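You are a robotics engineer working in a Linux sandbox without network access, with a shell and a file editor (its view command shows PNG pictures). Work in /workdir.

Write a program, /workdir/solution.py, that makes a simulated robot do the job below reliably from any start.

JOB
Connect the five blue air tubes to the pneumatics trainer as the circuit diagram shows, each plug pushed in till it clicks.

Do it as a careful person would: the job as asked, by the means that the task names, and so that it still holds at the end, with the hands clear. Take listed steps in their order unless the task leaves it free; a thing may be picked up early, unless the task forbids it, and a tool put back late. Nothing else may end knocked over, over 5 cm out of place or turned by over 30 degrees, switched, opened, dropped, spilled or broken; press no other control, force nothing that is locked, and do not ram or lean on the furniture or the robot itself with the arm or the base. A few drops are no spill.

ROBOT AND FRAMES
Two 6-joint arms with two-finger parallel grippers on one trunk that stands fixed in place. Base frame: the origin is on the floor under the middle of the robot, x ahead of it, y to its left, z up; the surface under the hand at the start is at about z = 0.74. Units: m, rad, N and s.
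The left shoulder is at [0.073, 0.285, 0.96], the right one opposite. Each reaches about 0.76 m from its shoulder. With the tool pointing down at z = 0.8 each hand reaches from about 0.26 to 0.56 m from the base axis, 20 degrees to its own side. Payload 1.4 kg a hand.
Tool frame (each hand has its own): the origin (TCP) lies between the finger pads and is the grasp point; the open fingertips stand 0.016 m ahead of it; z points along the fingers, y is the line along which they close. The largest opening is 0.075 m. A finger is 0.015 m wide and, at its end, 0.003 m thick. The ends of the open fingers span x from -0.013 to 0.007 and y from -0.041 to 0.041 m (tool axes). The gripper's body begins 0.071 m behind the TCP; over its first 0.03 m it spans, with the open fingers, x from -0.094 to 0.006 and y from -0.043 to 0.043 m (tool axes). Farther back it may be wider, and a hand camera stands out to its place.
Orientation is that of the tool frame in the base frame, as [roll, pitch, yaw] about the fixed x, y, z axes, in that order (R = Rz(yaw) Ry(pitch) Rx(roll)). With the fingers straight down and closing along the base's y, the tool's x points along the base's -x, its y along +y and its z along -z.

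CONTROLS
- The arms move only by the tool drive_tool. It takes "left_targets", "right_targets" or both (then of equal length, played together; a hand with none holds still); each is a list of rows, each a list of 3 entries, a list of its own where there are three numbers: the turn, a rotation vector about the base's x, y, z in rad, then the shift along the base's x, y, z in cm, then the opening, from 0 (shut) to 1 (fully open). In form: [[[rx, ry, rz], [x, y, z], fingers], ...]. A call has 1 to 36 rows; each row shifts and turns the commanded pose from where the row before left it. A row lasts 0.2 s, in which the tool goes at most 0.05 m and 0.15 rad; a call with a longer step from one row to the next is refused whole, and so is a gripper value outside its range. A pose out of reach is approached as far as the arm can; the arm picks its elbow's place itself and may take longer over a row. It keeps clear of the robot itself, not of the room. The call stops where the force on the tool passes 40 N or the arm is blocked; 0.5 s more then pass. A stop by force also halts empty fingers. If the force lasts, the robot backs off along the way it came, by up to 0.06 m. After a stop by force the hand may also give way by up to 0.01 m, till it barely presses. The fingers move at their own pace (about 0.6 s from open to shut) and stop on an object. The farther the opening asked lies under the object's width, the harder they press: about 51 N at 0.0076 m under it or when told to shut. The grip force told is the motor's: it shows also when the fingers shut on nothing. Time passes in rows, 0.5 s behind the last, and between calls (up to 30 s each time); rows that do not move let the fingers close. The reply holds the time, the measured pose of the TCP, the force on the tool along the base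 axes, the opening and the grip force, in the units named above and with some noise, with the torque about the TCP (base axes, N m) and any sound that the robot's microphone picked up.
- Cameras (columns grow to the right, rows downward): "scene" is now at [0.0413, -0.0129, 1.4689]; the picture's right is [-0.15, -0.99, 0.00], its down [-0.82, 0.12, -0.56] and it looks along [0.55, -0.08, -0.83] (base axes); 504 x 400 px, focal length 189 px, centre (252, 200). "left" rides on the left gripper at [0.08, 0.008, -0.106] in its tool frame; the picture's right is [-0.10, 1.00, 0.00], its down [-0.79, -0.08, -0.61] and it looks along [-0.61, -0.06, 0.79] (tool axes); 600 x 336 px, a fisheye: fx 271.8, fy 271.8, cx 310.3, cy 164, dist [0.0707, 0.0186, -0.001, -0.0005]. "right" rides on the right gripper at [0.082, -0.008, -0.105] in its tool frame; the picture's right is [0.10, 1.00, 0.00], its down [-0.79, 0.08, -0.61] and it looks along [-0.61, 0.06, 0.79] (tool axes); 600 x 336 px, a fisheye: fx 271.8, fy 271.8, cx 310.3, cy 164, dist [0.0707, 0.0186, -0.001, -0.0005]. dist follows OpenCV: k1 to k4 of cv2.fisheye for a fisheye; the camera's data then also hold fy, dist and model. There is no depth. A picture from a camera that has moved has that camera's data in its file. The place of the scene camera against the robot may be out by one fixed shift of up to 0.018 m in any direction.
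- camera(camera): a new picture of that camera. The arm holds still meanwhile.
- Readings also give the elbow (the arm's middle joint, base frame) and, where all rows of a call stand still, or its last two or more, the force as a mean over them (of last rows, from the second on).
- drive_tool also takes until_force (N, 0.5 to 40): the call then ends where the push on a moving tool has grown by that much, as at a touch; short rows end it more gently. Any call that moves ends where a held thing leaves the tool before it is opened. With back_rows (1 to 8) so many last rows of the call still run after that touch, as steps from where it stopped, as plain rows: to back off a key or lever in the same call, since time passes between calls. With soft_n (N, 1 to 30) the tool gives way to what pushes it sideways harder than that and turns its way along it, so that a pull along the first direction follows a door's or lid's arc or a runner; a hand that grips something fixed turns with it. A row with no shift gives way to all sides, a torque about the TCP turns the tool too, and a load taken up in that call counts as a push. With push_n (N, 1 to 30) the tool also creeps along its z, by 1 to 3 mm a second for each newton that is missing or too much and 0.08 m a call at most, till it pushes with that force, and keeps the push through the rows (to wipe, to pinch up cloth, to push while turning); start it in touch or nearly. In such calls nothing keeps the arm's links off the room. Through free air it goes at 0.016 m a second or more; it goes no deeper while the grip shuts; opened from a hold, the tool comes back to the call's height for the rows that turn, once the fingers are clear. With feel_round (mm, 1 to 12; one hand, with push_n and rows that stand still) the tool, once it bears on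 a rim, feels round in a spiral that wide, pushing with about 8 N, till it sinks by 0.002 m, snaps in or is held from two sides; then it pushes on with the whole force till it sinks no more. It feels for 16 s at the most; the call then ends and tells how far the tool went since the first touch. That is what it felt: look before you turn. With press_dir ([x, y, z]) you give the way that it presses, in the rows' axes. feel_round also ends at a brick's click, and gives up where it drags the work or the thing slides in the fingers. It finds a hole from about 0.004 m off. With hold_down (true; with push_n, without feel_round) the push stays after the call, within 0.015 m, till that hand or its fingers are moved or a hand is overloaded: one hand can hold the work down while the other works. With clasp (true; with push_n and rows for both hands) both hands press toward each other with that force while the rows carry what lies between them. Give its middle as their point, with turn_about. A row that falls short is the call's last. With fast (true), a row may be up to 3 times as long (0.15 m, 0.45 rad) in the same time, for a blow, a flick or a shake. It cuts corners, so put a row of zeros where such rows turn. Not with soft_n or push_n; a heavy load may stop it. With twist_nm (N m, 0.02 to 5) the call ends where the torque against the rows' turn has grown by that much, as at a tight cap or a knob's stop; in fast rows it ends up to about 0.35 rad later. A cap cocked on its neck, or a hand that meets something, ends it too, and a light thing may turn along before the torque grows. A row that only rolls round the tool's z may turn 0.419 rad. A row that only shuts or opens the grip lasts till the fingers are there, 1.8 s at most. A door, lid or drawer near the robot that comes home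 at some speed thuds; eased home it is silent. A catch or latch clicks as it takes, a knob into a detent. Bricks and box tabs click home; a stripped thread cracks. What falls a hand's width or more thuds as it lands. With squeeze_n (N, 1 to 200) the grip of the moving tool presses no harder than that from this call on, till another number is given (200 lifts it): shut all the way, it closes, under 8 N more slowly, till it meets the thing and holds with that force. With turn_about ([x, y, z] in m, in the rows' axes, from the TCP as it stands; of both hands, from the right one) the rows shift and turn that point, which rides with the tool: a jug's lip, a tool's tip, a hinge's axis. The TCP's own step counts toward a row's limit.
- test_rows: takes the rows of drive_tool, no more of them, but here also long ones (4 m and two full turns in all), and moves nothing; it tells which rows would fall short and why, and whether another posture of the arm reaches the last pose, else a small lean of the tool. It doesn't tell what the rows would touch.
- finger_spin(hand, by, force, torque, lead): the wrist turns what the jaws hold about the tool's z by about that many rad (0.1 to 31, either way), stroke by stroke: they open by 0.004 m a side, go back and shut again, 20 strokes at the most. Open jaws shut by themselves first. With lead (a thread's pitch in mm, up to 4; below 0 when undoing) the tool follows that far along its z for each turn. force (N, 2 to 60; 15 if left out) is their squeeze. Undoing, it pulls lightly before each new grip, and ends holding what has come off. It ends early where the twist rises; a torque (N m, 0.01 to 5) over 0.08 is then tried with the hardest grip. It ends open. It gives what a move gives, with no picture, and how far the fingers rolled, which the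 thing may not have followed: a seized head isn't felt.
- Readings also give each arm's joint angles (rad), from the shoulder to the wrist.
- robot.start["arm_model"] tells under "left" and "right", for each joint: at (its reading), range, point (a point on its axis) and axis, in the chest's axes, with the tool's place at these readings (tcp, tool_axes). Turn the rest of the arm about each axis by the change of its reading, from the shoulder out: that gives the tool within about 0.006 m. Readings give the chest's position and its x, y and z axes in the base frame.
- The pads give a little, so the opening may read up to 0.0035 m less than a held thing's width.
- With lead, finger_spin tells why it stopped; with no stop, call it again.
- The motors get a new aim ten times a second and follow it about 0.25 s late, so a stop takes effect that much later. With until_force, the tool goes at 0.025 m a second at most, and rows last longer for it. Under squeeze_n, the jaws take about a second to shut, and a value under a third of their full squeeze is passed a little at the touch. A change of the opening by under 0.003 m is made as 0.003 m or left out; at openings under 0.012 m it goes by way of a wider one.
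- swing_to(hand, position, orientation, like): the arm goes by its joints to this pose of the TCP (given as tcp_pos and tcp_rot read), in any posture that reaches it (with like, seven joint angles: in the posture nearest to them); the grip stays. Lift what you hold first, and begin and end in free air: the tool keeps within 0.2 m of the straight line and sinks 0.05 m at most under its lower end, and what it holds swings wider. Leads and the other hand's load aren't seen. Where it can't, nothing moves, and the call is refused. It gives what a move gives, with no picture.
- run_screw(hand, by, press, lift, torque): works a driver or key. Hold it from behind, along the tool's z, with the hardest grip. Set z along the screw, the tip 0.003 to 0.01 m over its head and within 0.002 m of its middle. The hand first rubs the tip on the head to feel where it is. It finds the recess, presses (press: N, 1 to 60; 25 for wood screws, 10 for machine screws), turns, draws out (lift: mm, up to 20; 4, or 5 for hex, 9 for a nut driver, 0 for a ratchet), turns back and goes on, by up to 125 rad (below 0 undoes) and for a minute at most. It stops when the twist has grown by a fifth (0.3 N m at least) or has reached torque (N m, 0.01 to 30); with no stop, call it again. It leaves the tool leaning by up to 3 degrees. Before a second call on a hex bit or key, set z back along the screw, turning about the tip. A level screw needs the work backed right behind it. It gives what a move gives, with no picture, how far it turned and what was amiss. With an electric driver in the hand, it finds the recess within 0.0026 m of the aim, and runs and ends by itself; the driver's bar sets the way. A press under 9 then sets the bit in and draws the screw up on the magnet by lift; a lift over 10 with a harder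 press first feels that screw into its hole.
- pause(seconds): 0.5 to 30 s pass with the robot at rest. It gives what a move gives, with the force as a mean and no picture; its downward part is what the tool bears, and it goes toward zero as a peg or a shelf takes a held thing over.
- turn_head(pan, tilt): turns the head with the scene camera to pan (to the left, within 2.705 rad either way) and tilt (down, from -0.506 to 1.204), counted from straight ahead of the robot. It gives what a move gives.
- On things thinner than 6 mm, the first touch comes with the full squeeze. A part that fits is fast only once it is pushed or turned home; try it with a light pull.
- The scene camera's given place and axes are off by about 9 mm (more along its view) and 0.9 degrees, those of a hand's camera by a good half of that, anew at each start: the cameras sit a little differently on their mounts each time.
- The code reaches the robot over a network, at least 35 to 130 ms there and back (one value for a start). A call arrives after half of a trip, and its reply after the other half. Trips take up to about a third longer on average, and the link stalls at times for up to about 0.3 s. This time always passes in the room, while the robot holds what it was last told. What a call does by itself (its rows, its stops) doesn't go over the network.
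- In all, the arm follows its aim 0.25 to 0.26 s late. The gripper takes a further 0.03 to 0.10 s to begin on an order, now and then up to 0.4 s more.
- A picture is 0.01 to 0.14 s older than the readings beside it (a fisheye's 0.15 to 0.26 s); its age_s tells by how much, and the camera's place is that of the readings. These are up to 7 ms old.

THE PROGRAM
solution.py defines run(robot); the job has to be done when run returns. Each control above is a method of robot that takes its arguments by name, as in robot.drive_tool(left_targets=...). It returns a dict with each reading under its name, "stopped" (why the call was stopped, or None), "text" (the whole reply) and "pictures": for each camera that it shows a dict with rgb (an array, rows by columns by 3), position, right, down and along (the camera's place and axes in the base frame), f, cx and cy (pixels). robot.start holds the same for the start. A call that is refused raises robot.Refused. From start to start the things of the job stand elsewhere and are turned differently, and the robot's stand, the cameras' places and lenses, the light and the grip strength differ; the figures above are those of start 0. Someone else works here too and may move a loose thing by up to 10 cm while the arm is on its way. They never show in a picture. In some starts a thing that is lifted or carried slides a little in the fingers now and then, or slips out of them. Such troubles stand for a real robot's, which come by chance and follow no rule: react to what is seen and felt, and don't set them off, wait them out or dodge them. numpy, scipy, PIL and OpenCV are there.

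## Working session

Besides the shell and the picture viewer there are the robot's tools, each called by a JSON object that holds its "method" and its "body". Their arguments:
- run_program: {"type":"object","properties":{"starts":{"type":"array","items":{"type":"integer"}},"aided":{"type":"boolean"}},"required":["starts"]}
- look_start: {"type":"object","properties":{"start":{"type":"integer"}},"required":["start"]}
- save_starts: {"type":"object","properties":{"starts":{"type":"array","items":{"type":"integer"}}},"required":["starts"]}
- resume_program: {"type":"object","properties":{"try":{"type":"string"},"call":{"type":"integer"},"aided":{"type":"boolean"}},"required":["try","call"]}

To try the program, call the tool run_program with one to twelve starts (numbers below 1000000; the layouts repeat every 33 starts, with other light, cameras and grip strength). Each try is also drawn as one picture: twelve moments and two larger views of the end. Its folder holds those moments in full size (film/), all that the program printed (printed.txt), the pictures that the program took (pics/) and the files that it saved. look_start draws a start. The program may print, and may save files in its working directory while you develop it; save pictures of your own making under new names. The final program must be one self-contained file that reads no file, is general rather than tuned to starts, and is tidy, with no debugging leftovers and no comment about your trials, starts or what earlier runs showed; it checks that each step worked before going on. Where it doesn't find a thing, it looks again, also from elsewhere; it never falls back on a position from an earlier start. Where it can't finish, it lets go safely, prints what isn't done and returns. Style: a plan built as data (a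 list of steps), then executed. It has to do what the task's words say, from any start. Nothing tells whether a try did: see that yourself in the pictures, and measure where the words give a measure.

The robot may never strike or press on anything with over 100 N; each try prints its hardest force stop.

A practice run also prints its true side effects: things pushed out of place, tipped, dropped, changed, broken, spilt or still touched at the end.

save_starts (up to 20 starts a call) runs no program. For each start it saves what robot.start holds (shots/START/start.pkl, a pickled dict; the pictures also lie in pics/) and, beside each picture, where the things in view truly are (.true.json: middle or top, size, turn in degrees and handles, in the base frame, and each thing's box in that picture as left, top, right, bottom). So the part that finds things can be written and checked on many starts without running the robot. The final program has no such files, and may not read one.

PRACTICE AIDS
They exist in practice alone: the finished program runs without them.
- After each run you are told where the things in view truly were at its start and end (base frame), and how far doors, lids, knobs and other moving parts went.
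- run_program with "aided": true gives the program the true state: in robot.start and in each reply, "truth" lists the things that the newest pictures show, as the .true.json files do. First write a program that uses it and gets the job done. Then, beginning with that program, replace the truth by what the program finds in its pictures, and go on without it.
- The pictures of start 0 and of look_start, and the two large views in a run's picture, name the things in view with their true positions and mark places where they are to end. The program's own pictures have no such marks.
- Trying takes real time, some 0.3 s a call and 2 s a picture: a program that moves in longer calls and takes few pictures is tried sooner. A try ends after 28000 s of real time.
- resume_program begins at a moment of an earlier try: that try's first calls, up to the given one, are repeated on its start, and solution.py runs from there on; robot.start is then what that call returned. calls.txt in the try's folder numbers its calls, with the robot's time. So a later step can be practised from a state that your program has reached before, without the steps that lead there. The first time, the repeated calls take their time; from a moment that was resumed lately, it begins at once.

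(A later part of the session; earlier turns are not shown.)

```bash
cd /workdir; cat src/5_job.py src/6_plan.py
```

```text
# ---------------------------------------------------------------- the job

TILTS = {0.3: 0.1, 0.45: 0.0, 0.6: 0.15}
DRAG_TILTS = {0.0: 0.0, 0.35: 0.1}
SURVEY_VIEWS = ((0.12, 0.07, 0.17, 0.05), (0.23, 0.09, 0.18, -0.1),
                (0.23, -0.08, 0.18, -0.1), (0.12, -0.06, 0.17, 0.05))
CARRY_HEIGHT = 0.065
DRAG_COST = 1.3
FIRM_PUSHES, LIGHT_PUSHES = (22, 26), (14,)
ATTEMPTS = 16
TIME_LIMIT = 3000


def describe(pair):
    return " to ".join(PORT_NAMES[port] for port in sorted(pair))


@dataclass
class Wish:
    """A plug that might go into a port next, and the places to which it could be dragged first, with their costs.

    A tube that hangs off the table is hoisted on the way there.
    """
    plug: Plug
    port: int
    cost: float
    places: dict
    doubt: float = 0.0
    hoist: bool = False


class Job:
    """What is known of the trainer and the tubes, and the actions that the plan's steps call."""

    def __init__(self, robot):
        self.robot = robot
        self.arms = [Arm(robot, side) for side in ("left", "right")]
        self.calibration = None
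        self.circuit = None
        self.studies = []
        self.seated = set()
        self.busy = None
        self.tilts = {}

    @property
    def trainer(self):
        return self.calibration.trainer

    def is_done(self, pair):
        return set(pair) <= self.seated

    def missing(self):
        return [pair for pair in self.circuit if not self.is_done(pair)]

    def lacks_a_click(self):
        """Whether more plugs sit in ports than were heard to go home and stay."""
        return sum(arm.clicks - arm.pops for arm in self.arms) < len(self.seated)

    def landmarks(self):
        """Which ports and dots may serve to place a picture."""
        return np.array([port not in self.seated for port in range(len(PORTS))]
                        + [self.circuit is None] * len(DOTS))

    def use(self, arm):
        """Give the table to one arm; the other waits at the side."""
        if self.busy not in (None, arm):
            self.busy.park()
        self.busy = arm

    def before_trainer(self, distance, y, height, tilt, yaw=0.0):
        """A hand pose at a distance from the ports, a base y and a height over the table."""
        origin = self.trainer[:3, 3]
        heading = self.calibration.values[3]
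        x = origin[0] - np.tan(heading) * (y - origin[1]) - distance
        return hand_pose([x, y, origin[2] - PORT_HEIGHT + height], tilt, heading + yaw)

    def locate_trainer(self):
        for arm in self.arms:
            arm.park()
        for pan, tilt in ((0, 0.95), (0.25, 0.85), (-0.25, 0.85), (0, 0.7)):
            self.robot.turn_head(pan=pan, tilt=tilt)
            self.robot.pause(seconds=0.5)
            trainer = find_trainer(Shot(self.robot.camera(camera="scene")["pictures"]["scene"]))
            if trainer is not None:
                self.calibration = Calibration(trainer, {arm.side: arm.chain.usual for arm in self.arms})
                self.studies = []
                for arm in self.arms:
                    arm.calibration, arm.play = self.calibration, np.zeros(6)
                return
        raise Trouble("the trainer is not to be seen")

    def study(self, arm):
        """A picture of the trainer and the diagram, which is kept."""
        self.studies.append(arm.look(self.landmarks()))
        return self.studies[-1]

    def calibrate(self, arm):
        """Look at the trainer from far and near, and at the hand's own fingertips."""
        self.use(arm)
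        inner = 0.04 * arm.sign
        outer = np.clip(apply(self.trainer, PORTS[0 if arm.sign > 0 else -1])[1], -0.42, 0.42)
        middle, inward = (inner + outer) / 2, -arm.sign
        views = [(0.17, middle, 0.25, 0.5, 0.15 * inward), (0.13, inner, 0.26, 0.95, 0),
                 (0.14, outer, 0.13, 0.45, 0.4 * inward), (0.07, outer, 0.07, 0.45, 0),
                 (0.07, middle, 0.07, 0.35, -0.15 * inward), (0.09, inner, 0.07, 0.55, 0.1 * inward),
                 (0.20, middle, 0.07, 0.3, -0.35 * inward)]
        spare = [(0.2, middle, 0.2, 0.1, 0), (0.1, middle, 0.2, 0.7, 0.3 * inward),
                 (0.15, outer, 0.25, 0.2, 0.3 * inward)]
        backdrop, good = 0, 0
        for number, view in enumerate(views + spare):
            if number >= len(views) and good >= len(views) - 1 and arm.side in self.calibration.fingertips:
                break
            target = self.before_trainer(*view)
            if arm.room(target) < 0 or (view[2] < 0.1 and good < 2):
                debug("skip view", number, arm.room(target))
                continue
            arm.travel(target)
            shot = self.study(arm)
            good += len(shot.sighting.landmarks) >= 3
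            backdrop = np.maximum(backdrop, shot.rgb.mean(-1))
            tips = find_fingertips(shot, backdrop, arm.camera_in_tool)
            if tips is not None and good:
                self.calibration.add_fingertips(arm.side, shot, arm.camera_in_tool, tips)
        if good < 4 or arm.side not in self.calibration.fingertips:
            raise Trouble(f"the {arm.side} camera could not be calibrated")
        self.calibration.realign(self.studies, self.landmarks())

    def read_circuit(self):
        for y, height, tilt in ((0.1, 0.28, 0.9), (0.0, 0.32, 0.8), (0.2, 0.24, 1.0), (None, 0, 0)):
            shots = [shot for shot in self.studies if sum(mark >= len(PORTS) for mark in shot.sighting.landmarks) >= 4]
            for shot in shots:
                self.calibration.place(shot)
            self.circuit = read_diagram(shots, self.calibration.board)
            if self.circuit or y is None:
                break
            for arm in self.arms:
                self.use(arm)
                arm.travel(self.before_trainer(0.12, y * arm.sign, height, tilt))
                self.study(arm)
        if not self.circuit:
            raise Trouble("the diagram cannot be read")

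    # ------------------------------------------------------------ looking

    def port_frame(self, port):
        return self.trainer @ pose(PORTS[port])

    def arm_for(self, y):
        if self.busy is not None and y * self.busy.sign > -0.04:
            return self.busy
        return self.arms[0 if y > 0 else 1]

    def gaze(self, arm, distance, y, height, tilt):
        """A picture from the given place, or from as near to it as the arm gets."""
        for back in np.arange(0, 1.01, 0.1):
            target = self.before_trainer(distance + back * (0.2 - distance), y + back * (0.25 * arm.sign - y),
                                         height, tilt + 0.4 * back)
            if arm.room(target, elbow=0.7) > 0.05:
                break
        arm.travel(target)
        return arm.look(self.landmarks())

    def look_around(self, y):
        """Pictures of the table about a base y; a port that twice shows no plug home counts as free."""
        arm = self.arm_for(y)
        self.use(arm)
        arm.rise()
        outermost = self.port_frame(0 if arm.sign > 0 else -1)[1, 3] * arm.sign - 0.04
        outward = np.clip(arm.sign * y, 0.0, max(outermost, 0.1))
        doubtful = {port for port in self.seated if abs(self.port_frame(port)[1, 3] - y) < 0.3}
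        for shift in (0.0, 0.03):
            shots = [self.gaze(arm, distance, (outward + aside + shift) * arm.sign, height, tilt)
                     for distance, aside, height, tilt in SURVEY_VIEWS]
            doubtful = {port for port in doubtful if has_come_out(shots, seat_of(self.calibration, port))}
            if not doubtful:
                break
        if doubtful: debug("CAME OUT", doubtful)
        self.seated -= doubtful
        return shots

    def survey(self, y):
        shots = self.look_around(y)
        scene = Scene(shots, self.calibration, self.seated, [pair for pair in self.circuit if self.is_done(pair)])
        debug_scene(scene)
        return scene

    def inspect(self):
        """Look at every port once more."""
        for port in (7, 2):
            self.look_around(self.port_frame(port)[1, 3])

    # ------------------------------------------------------------ choosing

    def tilts_at(self, arm, port):
        """The tilts with which an arm can push a plug into a port, with their costs."""
        if (arm, port) not in self.tilts:
            rooms = {tilt: arm.room(self.port_frame(port) @ hand_pose([-0.022, 0, 0.011], tilt), elbow=0.6)
                     for tilt in TILTS}
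            self.tilts[arm, port] = {tilt: TILTS[tilt] + 4 * max(0.4 - room, 0)
                                     for tilt, room in rooms.items() if room > 0.12}
        return self.tilts[arm, port]

    def landing(self, first, second, spread, narrowed=0.0):
        """Where the free plug lies when its tube runs from the first port in a bow spread by an angle."""
        side = np.sign(PORT_Y[second] - PORT_Y[first])
        place = [-0.004 - 0.13 * spread, PORT_Y[first] + side * (TUBE_SPAN - narrowed + 0.07 * spread), PLUG_RADIUS]
        return Plug(apply(self.calibration.table, place), self.calibration.values[3] + side * spread, 0.0)

    def new_tube_wishes(self, scene, pair):
        """Each end of each loose tube, for the port on its side; the leftmost tube is best."""
        free = [plug for plug in scene.loose if scene.is_unused(plug)]
        middles = [np.mean([scene.curve(end)[:15, 1].mean() for end in (plug, scene.partner.get(plug, plug))])
                   for plug in free]
        for plug, middle in zip(free, middles):
            first, second = sorted(pair, reverse=not scene.is_left_end(plug))
            drag = (self.port_frame(first)[1, 3] - plug.centre[1]) * np.sign(second - first)
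            obstacles = scene.obstacles(plug, whole_tube=True)
            landings = [self.landing(first, second, np.clip(spread + 8 * drag, 0.1, 1.1)) for spread in (0.2, 0.5)]
            cost = (np.mean([min(crowding(other, obstacles, scene.table), 1.5) for other in landings])
                    + 3 * abs(drag) + 20 * (max(middles) - middle)
                    + 2 * (plug not in scene.partner) + 5 * max(0.5 - plug.score, 0))
            turned = plug.yaw - np.clip(plug.yaw, -1.2, 1.2) * (abs(plug.yaw) > 0.6)
            y = apply(inverse(scene.table), plug.centre)[1]
            hangs = plug not in scene.partner and apply(inverse(scene.table), scene.curve(plug)[-1])[0] < -0.26
            places = {Plug(apply(scene.table, [x, y + aside, PLUG_RADIUS]), turned, 0.0): 0.0
                      for x in ((-0.05,) if hangs else (-0.05, -0.09, -0.13)) for aside in np.linspace(-0.12, 0.12, 9)}
            yield Wish(plug, first, cost, places, doubt=8.0 * hangs, hoist=hangs)

    def other_end_wishes(self, scene, first, second):
        """The free end of the tube that is in the first port."""
        plug = scene.partner.get(scene.seated[first])
        certainty = scene.certainty(scene.seated[first])
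        debug("certainty", certainty)
        debug_partner(scene, scene.seated[first], plug)
        if plug:
            places = {self.landing(first, second, spread, narrowed): 10 * narrowed
                      for spread in np.linspace(0, 1.2, 9) for narrowed in (0.0, 0.025, 0.05)}
            yield Wish(plug, second, 0.0, places, doubt=0.6 * max(8 - certainty, 0))

    def direct_grasps(self, scene, wish, caution=0):
        """Grasps that take the plug to its port; `caution` weighs what lies over its tube."""
        obstacles = scene.obstacles(wish.plug)
        cost = wish.cost + wish.doubt + caution * scene.pinning(scene.curve(wish.plug))
        for arm in self.arms:
            grasp = best_grasp(arm, wish.plug, obstacles, scene.table, self.tilts_at(arm, wish.port))
            if grasp:
                grasp.port = wish.port
                grasp.cost += cost + 0.2 * (arm is not self.busy)
                yield grasp

    def dragging_grasps(self, scene, wish, caution, tried):
        """Grasps on the plug or its tube that drag the plug to a better place.

        The tube gives, so the hand goes a little farther; each drag that was in vain makes the next one longer.
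        """
        plug, obstacles = wish.plug, scene.obstacles(wish.plug)
        in_vain = min(3, sum(np.linalg.norm(other.dragged.centre - plug.centre) < 0.025
                             for other in tried if other.dragged))
        places = []
        for place, extra in wish.places.items():
            if np.linalg.norm(place.centre - plug.centre) > 0.022 + 0.015 * in_vain:
                reached = any(self.tilts_at(arm, wish.port) and arm.room(Grasp(arm, place).hand) > 0.05
                              for arm in self.arms)
                distance = abs(place.centre[1] - self.port_frame(wish.port)[1, 3])
                cost = (crowding(place, obstacles, scene.table) + (2 * distance if reached else 2 + 10 * distance)
                        + caution * scene.pinning(place.at(np.arange(PLUG_REAR, -0.17, -TRACE_STEP))))
                places.append((cost + extra, place))
        handles = [plug] + [handle for handle, _, _ in scene.handles(plug, 0.024, 0.174)]
        for handle, arm in itertools.product(handles, self.arms):
            grasp = best_grasp(arm, handle, obstacles, scene.table, DRAG_TILTS, [-0.01 * (handle is plug)])
            if grasp is None:
                continue
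            goals = []
            for cost, place in places:
                turn = turn_about(plug.centre, wrapped(place.yaw - plug.yaw) * Z_AXIS)
                move = (place.centre - plug.centre) * [1, 1, 0]
                goal = shifted(turn @ grasp.hand, move + 0.006 * (1 + in_vain) * unit(move) + 0.004 * Z_AXIS)
                goals.append((cost + drag_cost(grasp.hand, goal, obstacles, scene.table), goal))
            for cost, goal in sorted(goals, key=lambda entry: entry[0])[:5]:
                top = shifted(goal @ pose(turn=rotation(-0.8 * Y_AXIS)), [0, 0.1 * arm.sign, 0.38])
                way = [top, shifted(goal, 0.015 * Z_AXIS)] if wish.hoist else [goal]
                if min(map(arm.room, way)) > 0.02:
                    grasp.way, grasp.dragged = [shifted(grasp.hand, 0.006 * Z_AXIS)] + way, plug
                    grasp.cost += wish.cost + cost + 14 * np.linalg.norm(handle.centre - plug.centre)
                    yield grasp
                    break

    def fetching_grasps(self, scene, first, second):
        """Grasps far out on the first port's tube that lift its unseen end and lay it before the ports."""
        plug, side = scene.seated[first], np.sign(PORT_Y[second] - PORT_Y[first])
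        obstacles = scene.obstacles(plug)
        for (handle, length, heading), arm in itertools.product(scene.handles(plug, 0.15, 0.28), self.arms):
            grasp = best_grasp(arm, handle, obstacles, scene.table, DRAG_TILTS, [0.0])
            place = apply(scene.table, [-0.13, PORT_Y[first] + side * (length - 0.13), PLUG_RADIUS + 0.012])
            top = place + [0.02, 0, 0.08]
            cost = 25 * abs(length - 0.25) + crowding(Plug(place, side * np.pi / 2, 0.0), obstacles, scene.table)
            for limit in (1.6, 1.2, 0.8) if grasp else ():
                angle = np.clip(wrapped(side * 0.8 - heading), -limit, limit)
                turned = turn_about(handle.centre, angle * Z_AXIS) @ grasp.hand
                way = [shifted(grasp.hand, 0.02 * Z_AXIS), shifted(turned, top - handle.centre),
                       shifted(turned, place - handle.centre)]
                if min(map(arm.room, way)) > 0.02:
                    grasp.way = way
                    grasp.cost += cost - limit
                    yield grasp
                    break

    def choose(self, scene, pair, tried, may_fetch):
        """The best next grasp for a pair of ports; those like the ones already tried cost more."""
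        def cost(grasp):
            alike = [other for other in tried if (other.port is None) == (grasp.port is None)]
            near = sum(np.linalg.norm(other.plug.centre - grasp.plug.centre) < 0.012 for other in alike)
            return grasp.cost + 1.5 * near + (grasp.port is None) * (DRAG_COST + 0.7 * len(alike))

        started = pair[0] in self.seated
        wishes = list(self.other_end_wishes(scene, *pair) if started else self.new_tube_wishes(scene, pair))
        caution = 1 + 6 * sum(grasp.port is not None for grasp in tried)
        grasps = [grasp for wish in wishes for grasp in self.direct_grasps(scene, wish, caution)]
        for wish in sorted(wishes, key=lambda wish: wish.cost)[:3]:
            if wish.cost + DRAG_COST < min(map(cost, grasps), default=np.inf):
                grasps += self.dragging_grasps(scene, wish, caution, tried)
        if started and may_fetch and not grasps:
            grasps += self.fetching_grasps(scene, *pair)
        debug("options", [(g.arm.side[0], g.port, round(float(g.plug.centre[1]), 3), round(float(cost(g)), 1)) for g in sorted(grasps, key=cost)[:5]])
        return min(grasps, key=cost, default=None)

    # ------------------------------------------------------------ handling

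    def reach_for(self, grasp, scene):
        """Bring the open fingers round the grasp's plug or tube; a plug is measured anew on the way."""
        arm, shots = grasp.arm, scene.shots
        arm.opening = grasp.gap / FULL_OPENING
        if arm is not self.busy:
            self.use(arm)
            x, y = apply(inverse(scene.table), grasp.plug.centre)[0], grasp.plug.centre[1]
            shots = [self.gaze(arm, 0.08 - x, y + aside * arm.sign, 0.15, 0.0) for aside in (0.08, -0.06)]
        hover = grasp.hand @ pose(-0.04 * Z_AXIS)
        arm.travel(shifted(hover, 0.06 * Z_AXIS), hover)
        close_up = arm.look(self.landmarks())
        if grasp.plug in scene.loose:
            plug = fit_plug(shots + [close_up], grasp.plug, scene.table[2, 3])
            still_there = plug_scores([close_up], np.r_[plug.centre, plug.yaw, plug.pitch][None], 2.5)[0]
            debug("refit", (plug.centre - grasp.plug.centre) * 1e3, plug.score, still_there, debug_error(plug.frame))
            if still_there[[DARK, BRASS]].max() < 0.2:
                raise Trouble("the plug is no longer where it was seen")
            grasp.plug = plug
        hand = grasp.hand
        arm.approach(hand @ pose(-0.012 * Z_AXIS), 0.012 * hand[:3, 2], grasp.gap / 2 - PLUG_RADIUS - 0.002)
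        arm.glide(shifted(arm.to_read(hand), arm.aim_off), stride=0.005, rest=1)
        debug("at grasp", difference(hand, arm.true) * 1e3)
        if np.linalg.norm((arm.true - hand)[:3, 3]) > 0.01:
            raise Trouble("something is in the hand's way")

    def drag(self, grasp):
        grasp.arm.grip(0.003)
        debug("closed on tube", grasp.arm.gap)
        if grasp.arm.gap < 0.004:
            raise Trouble("the fingers did not close on the tube")
        grasp.arm.carry(*grasp.way)

    def close_on(self, grasp):
        """Grip the plug; returns its frame in the tool's."""
        grasp.arm.grip(0.0)
        debug("closed", grasp.arm.gap, difference(grasp.hand, grasp.arm.true) * 1e3)
        if not grasp.arm.holds_plug:
            raise Trouble("the fingers did not close on the plug")
        held = inverse(grasp.arm.true) @ grasp.plug.frame
        return pose(held[:3, 3] * [1, 0, 1], rotation(np.arctan2(-held[2, 0], held[0, 0]) * Y_AXIS))

    def hand_for(self, held, port, tip):
        """The tool's pose that puts the held plug's tip at a place in a port's frame."""
        return self.port_frame(port) @ pose(tip - PLUG_TIP * X_AXIS) @ inverse(held)

    def see_held(self, arm, held, weights):
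        """The plug's frame in the tool's as a picture shows it; as before if a part of the plug is hidden."""
        shot = arm.look(self.landmarks(), holding=True)
        frame, scores = fit_held_plug(shot, arm.true @ held, weights)
        debug("held", arm.gap, debug_error(arm.true @ held), debug_error(frame), scores)
        if not arm.holds_plug or scores.max() < 0.4:
            raise Trouble("the plug has slipped")
        return inverse(arm.true) @ frame if scores[np.nonzero(weights)].min() > 0.2 else held

    def over_table(self, port):
        """The hand's pose in which the held plug is seen against the table."""
        place = apply(self.port_frame(port), [-0.14, 0, CARRY_HEIGHT + 0.015 - PORT_HEIGHT])
        return hand_pose(place, 0.3, self.calibration.values[3])

    def present(self, arm, held, port):
        """See how the plug sits in the fingers, then bring it before the port."""
        for _ in range(3):
            arm.carry(self.over_table(port))
            arm.glide(rest=1)
            held = self.see_held(arm, held, [0.4, 0.25, 0.35])
            arm.carry(self.hand_for(held, port, [-0.035, 0, 0.012]))
            arm.travel(self.hand_for(held, port, [-0.012, 0, 0]), stride=0.015)
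            again = self.see_held(arm, held, [0, 0.4, 0.6])
            if np.linalg.norm(apply(again, COLLAR * X_AXIS) - apply(held, COLLAR * X_AXIS)) < 0.002:
                break
        return held

    def push_home(self, arm, held, port, forces=FIRM_PUSHES):
        """Push firmly, and once more if the plug moved in without a click; tells whether it clicked."""
        along, clicks, start = self.port_frame(port)[:3, 0], arm.clicks, arm.read
        for force in forces:
            ran = arm.press(shifted(arm.read, 0.003 * along), apply(held, PLUG_TIP * X_AXIS), along,
                            [5, force, force, force, 5])
            debug("pulse", force, (arm.read - start)[:3, 3] * 1e3, arm.clicks > clicks)
            if arm.clicks > clicks or not ran or (arm.read - start)[:3, 3] @ along < 0.001:
                break
        return arm.clicks > clicks

    def insert(self, arm, held, port):
        """Feel for the port's mouth and push; tells whether the plug clicked."""
        frame, tip, clicks = self.port_frame(port), apply(held, PLUG_TIP * X_AXIS), arm.clicks
        along = frame[:3, 0]

        def tip_place():
            return apply(inverse(frame) @ arm.true, tip)

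        search = TipSearch(unit(tip_place() - (inverse(frame) @ arm.true @ arm.camera_in_tool)[:3, 3]))
        for _ in range(4):
            aim = search.best_aim()
            arm.approach(self.hand_for(held, port, aim - 0.002 * X_AXIS), 0.010 * along, 0.001, 3)
            if not arm.holds_plug:
                raise Trouble("the plug has slipped")
            arm.press(arm.to_read(self.hand_for(held, port, aim)), tip, along, [1.5, 3, 5, 5])
            touch = tip_place()
            search.touched(touch)
            debug("probe", aim * 1e3, touch * 1e3, search.chance(touch))
            if search.chance(touch) > 0.35:
                self.push_home(arm, held, port)
                search.missed(touch)
            if arm.clicks == clicks:
                arm.glide(arm.read, shifted(arm.read, -(0.015 + max(tip_place()[0], 0)) * along), stride=0.02)
            if arm.clicks > clicks:
                return True
            arm.travel(self.hand_for(held, port, aim - 0.012 * X_AXIS))
        return False

    def deliver(self, grasp):
        """Take the plug to its port and push it home; if that fails it is laid back where it was."""
        arm, port, table = grasp.arm, grasp.port, self.calibration.table
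        held = self.close_on(grasp)
        stands_in_port = np.linalg.norm(grasp.plug.centre - seat_of(self.calibration, port).centre) < 0.008
        if stands_in_port and self.push_home(arm, held, port):
            return
        x, _, height = apply(inverse(table), grasp.plug.centre)
        raised = shifted(arm.true, 0.015 * Z_AXIS if height < 0.035 else -0.025 * grasp.plug.axis)
        lifted = shifted(arm.true, [min(-0.05 - x, 0), 0, max(CARRY_HEIGHT - height, 0.02)])
        try:
            arm.carry(raised, lifted)
            for _ in range(3):
                held = self.present(arm, held, port)
                if self.insert(arm, held, port):
                    return
            raise Trouble(f"the plug does not go into {PORT_NAMES[port]}")
        except Trouble:
            if arm.gap > 0.002:
                back = shifted(arm.read, min(-0.06 - apply(inverse(table), arm.true[:3, 3])[0], 0) * X_AXIS)
                arm.glide(back, arm.to_read(lifted), arm.to_read(shifted(raised, -0.01 * Z_AXIS)), stride=0.02)
            raise

    def let_go(self, arm, gap=0.024):
        arm.glide(arm.read, stride=0.02, rest=1)
        arm.grip(max(gap, arm.gap + 0.005))
        arm.glide(arm.read @ pose(-0.05 * Z_AXIS), stride=0.02)
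        arm.rise()

    def plug_in(self, pair):
        """Bring one more plug into one of the pair's ports."""
        started = self.seated & set(pair)
        pair = sorted(pair, key=lambda port: port not in started)
        home = self.landing(*pair, 0.0).centre[1] if started else apply(self.trainer, PORTS[pair].mean(0))[1]
        elsewhere = itertools.cycle([home - 0.08, home + 0.08] + ([home] if started else [-0.3, 0.3, 0.0]))
        y, tried, misses = home, [], 0
        for _ in range(ATTEMPTS):
            if max(arm.clock for arm in self.arms) > TIME_LIMIT:
                raise Trouble("it takes too long")
            scene = self.survey(y)
            if self.seated & set(pair) != started:
                return
            grasp = self.choose(scene, pair, tried, may_fetch=misses > 0)
            if grasp is None:
                debug("no grasp")
                y, misses = next(elsewhere), misses + 1
                continue
            debug("GRASP", pair, grasp.arm.side, grasp.port, apply(inverse(scene.table), grasp.plug.centre), grasp.plug.yaw, grasp.tilt, grasp.place, grasp.gap, grasp.cost, grasp.way and (len(grasp.way), difference(grasp.hand, grasp.way[-1]).round(2)))
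            if abs(grasp.plug.centre[1] - y) > 0.25:
                y = grasp.plug.centre[1]
                continue
            tried.append(grasp)
            try:
                self.reach_for(grasp, scene)
                if grasp.port is None:
                    self.drag(grasp)
                else:
                    self.deliver(grasp)
                    self.seated.add(grasp.port)
                    return
            except Trouble as trouble:
                debug("TROUBLE", trouble)
                print(f"While connecting {describe(pair)}: {trouble}")
            finally:
                self.let_go(grasp.arm, min(grasp.gap, 0.024))
        raise Trouble("no plug could be brought in")

    def connect(self, pair):
        for _ in range(5):
            if self.is_done(pair):
                return
            self.plug_in(pair)
        if not self.is_done(pair):
            raise Trouble("the plugs do not stay in")

    def secure(self, port):
        """Press a seated plug in once more, since a pull on its tube may have eased it out a little."""
        scene = self.survey(self.port_frame(port)[1, 3])
        if port not in self.seated:
            raise Trouble("it has come out")
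        grasps = list(self.direct_grasps(scene, Wish(scene.seated[port], port, 0.0, {})))
        if not grasps:
            raise Trouble("no hand gets at it")
        grasp = min(grasps, key=lambda grasp: grasp.cost)
        try:
            self.reach_for(grasp, scene)
            self.push_home(grasp.arm, self.close_on(grasp), port, FIRM_PUSHES if self.lacks_a_click() else LIGHT_PUSHES)
        finally:
            self.let_go(grasp.arm, min(grasp.gap, 0.024))


# ---------------------------------------------------------------- the plan

ROUNDS = 3


@dataclass
class Step:
    name: str
    action: callable
    arguments: tuple = ()


def preparing_steps(job, arms):
    return ([Step("find the trainer", job.locate_trainer)]
            + [Step(f"calibrate the {arm.side} camera", job.calibrate, (arm,)) for arm in arms]
            + [Step("read the diagram", job.read_circuit)])


def connecting_steps(job):
    """The missing tubes from left to right, a short one before a long one that spans it."""
    return [Step(f"connect {describe(pair)}", job.connect, (pair,)) for pair in sorted(job.missing(), key=max)]


def checking_steps(job):
    return ([Step(f"secure the plug in {PORT_NAMES[port]}", job.secure, (port,)) for port in sorted(job.seated)]
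            + [Step("inspect the plugs", job.inspect)])


def leaving_steps(job):
    return [Step(f"clear the {arm.side} hand", arm.park) for arm in job.arms]


def execute(step, robot):
    """Carry out one step; tells whether it worked."""
    try:
        step.action(*step.arguments)
    except (Trouble, robot.Refused, ValueError) as reason:
        print(f"Could not {step.name}: {reason}")
        return False
    return True


def run(robot):
    job = Job(robot)
    debug_job(job)
    prepared = any(all(execute(step, robot) for step in preparing_steps(job, arms))
                   for arms in (job.arms, job.arms[::-1]))
    for _ in range(ROUNDS):
        if prepared and job.missing():
            for plan in (connecting_steps, checking_steps):
                for step in plan(job):
                    execute(step, robot)
    for step in leaving_steps(job):
        execute(step, robot)
    if not prepared:
        print("Not done: no tube is connected.")
    elif job.missing():
        print("Not done:", ", ".join(map(describe, job.missing())))
    elif job.lacks_a_click():
        print("Not done: a plug was heard to let go and did not click again.")
    else:
        print("All five tubes are connected.")
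```

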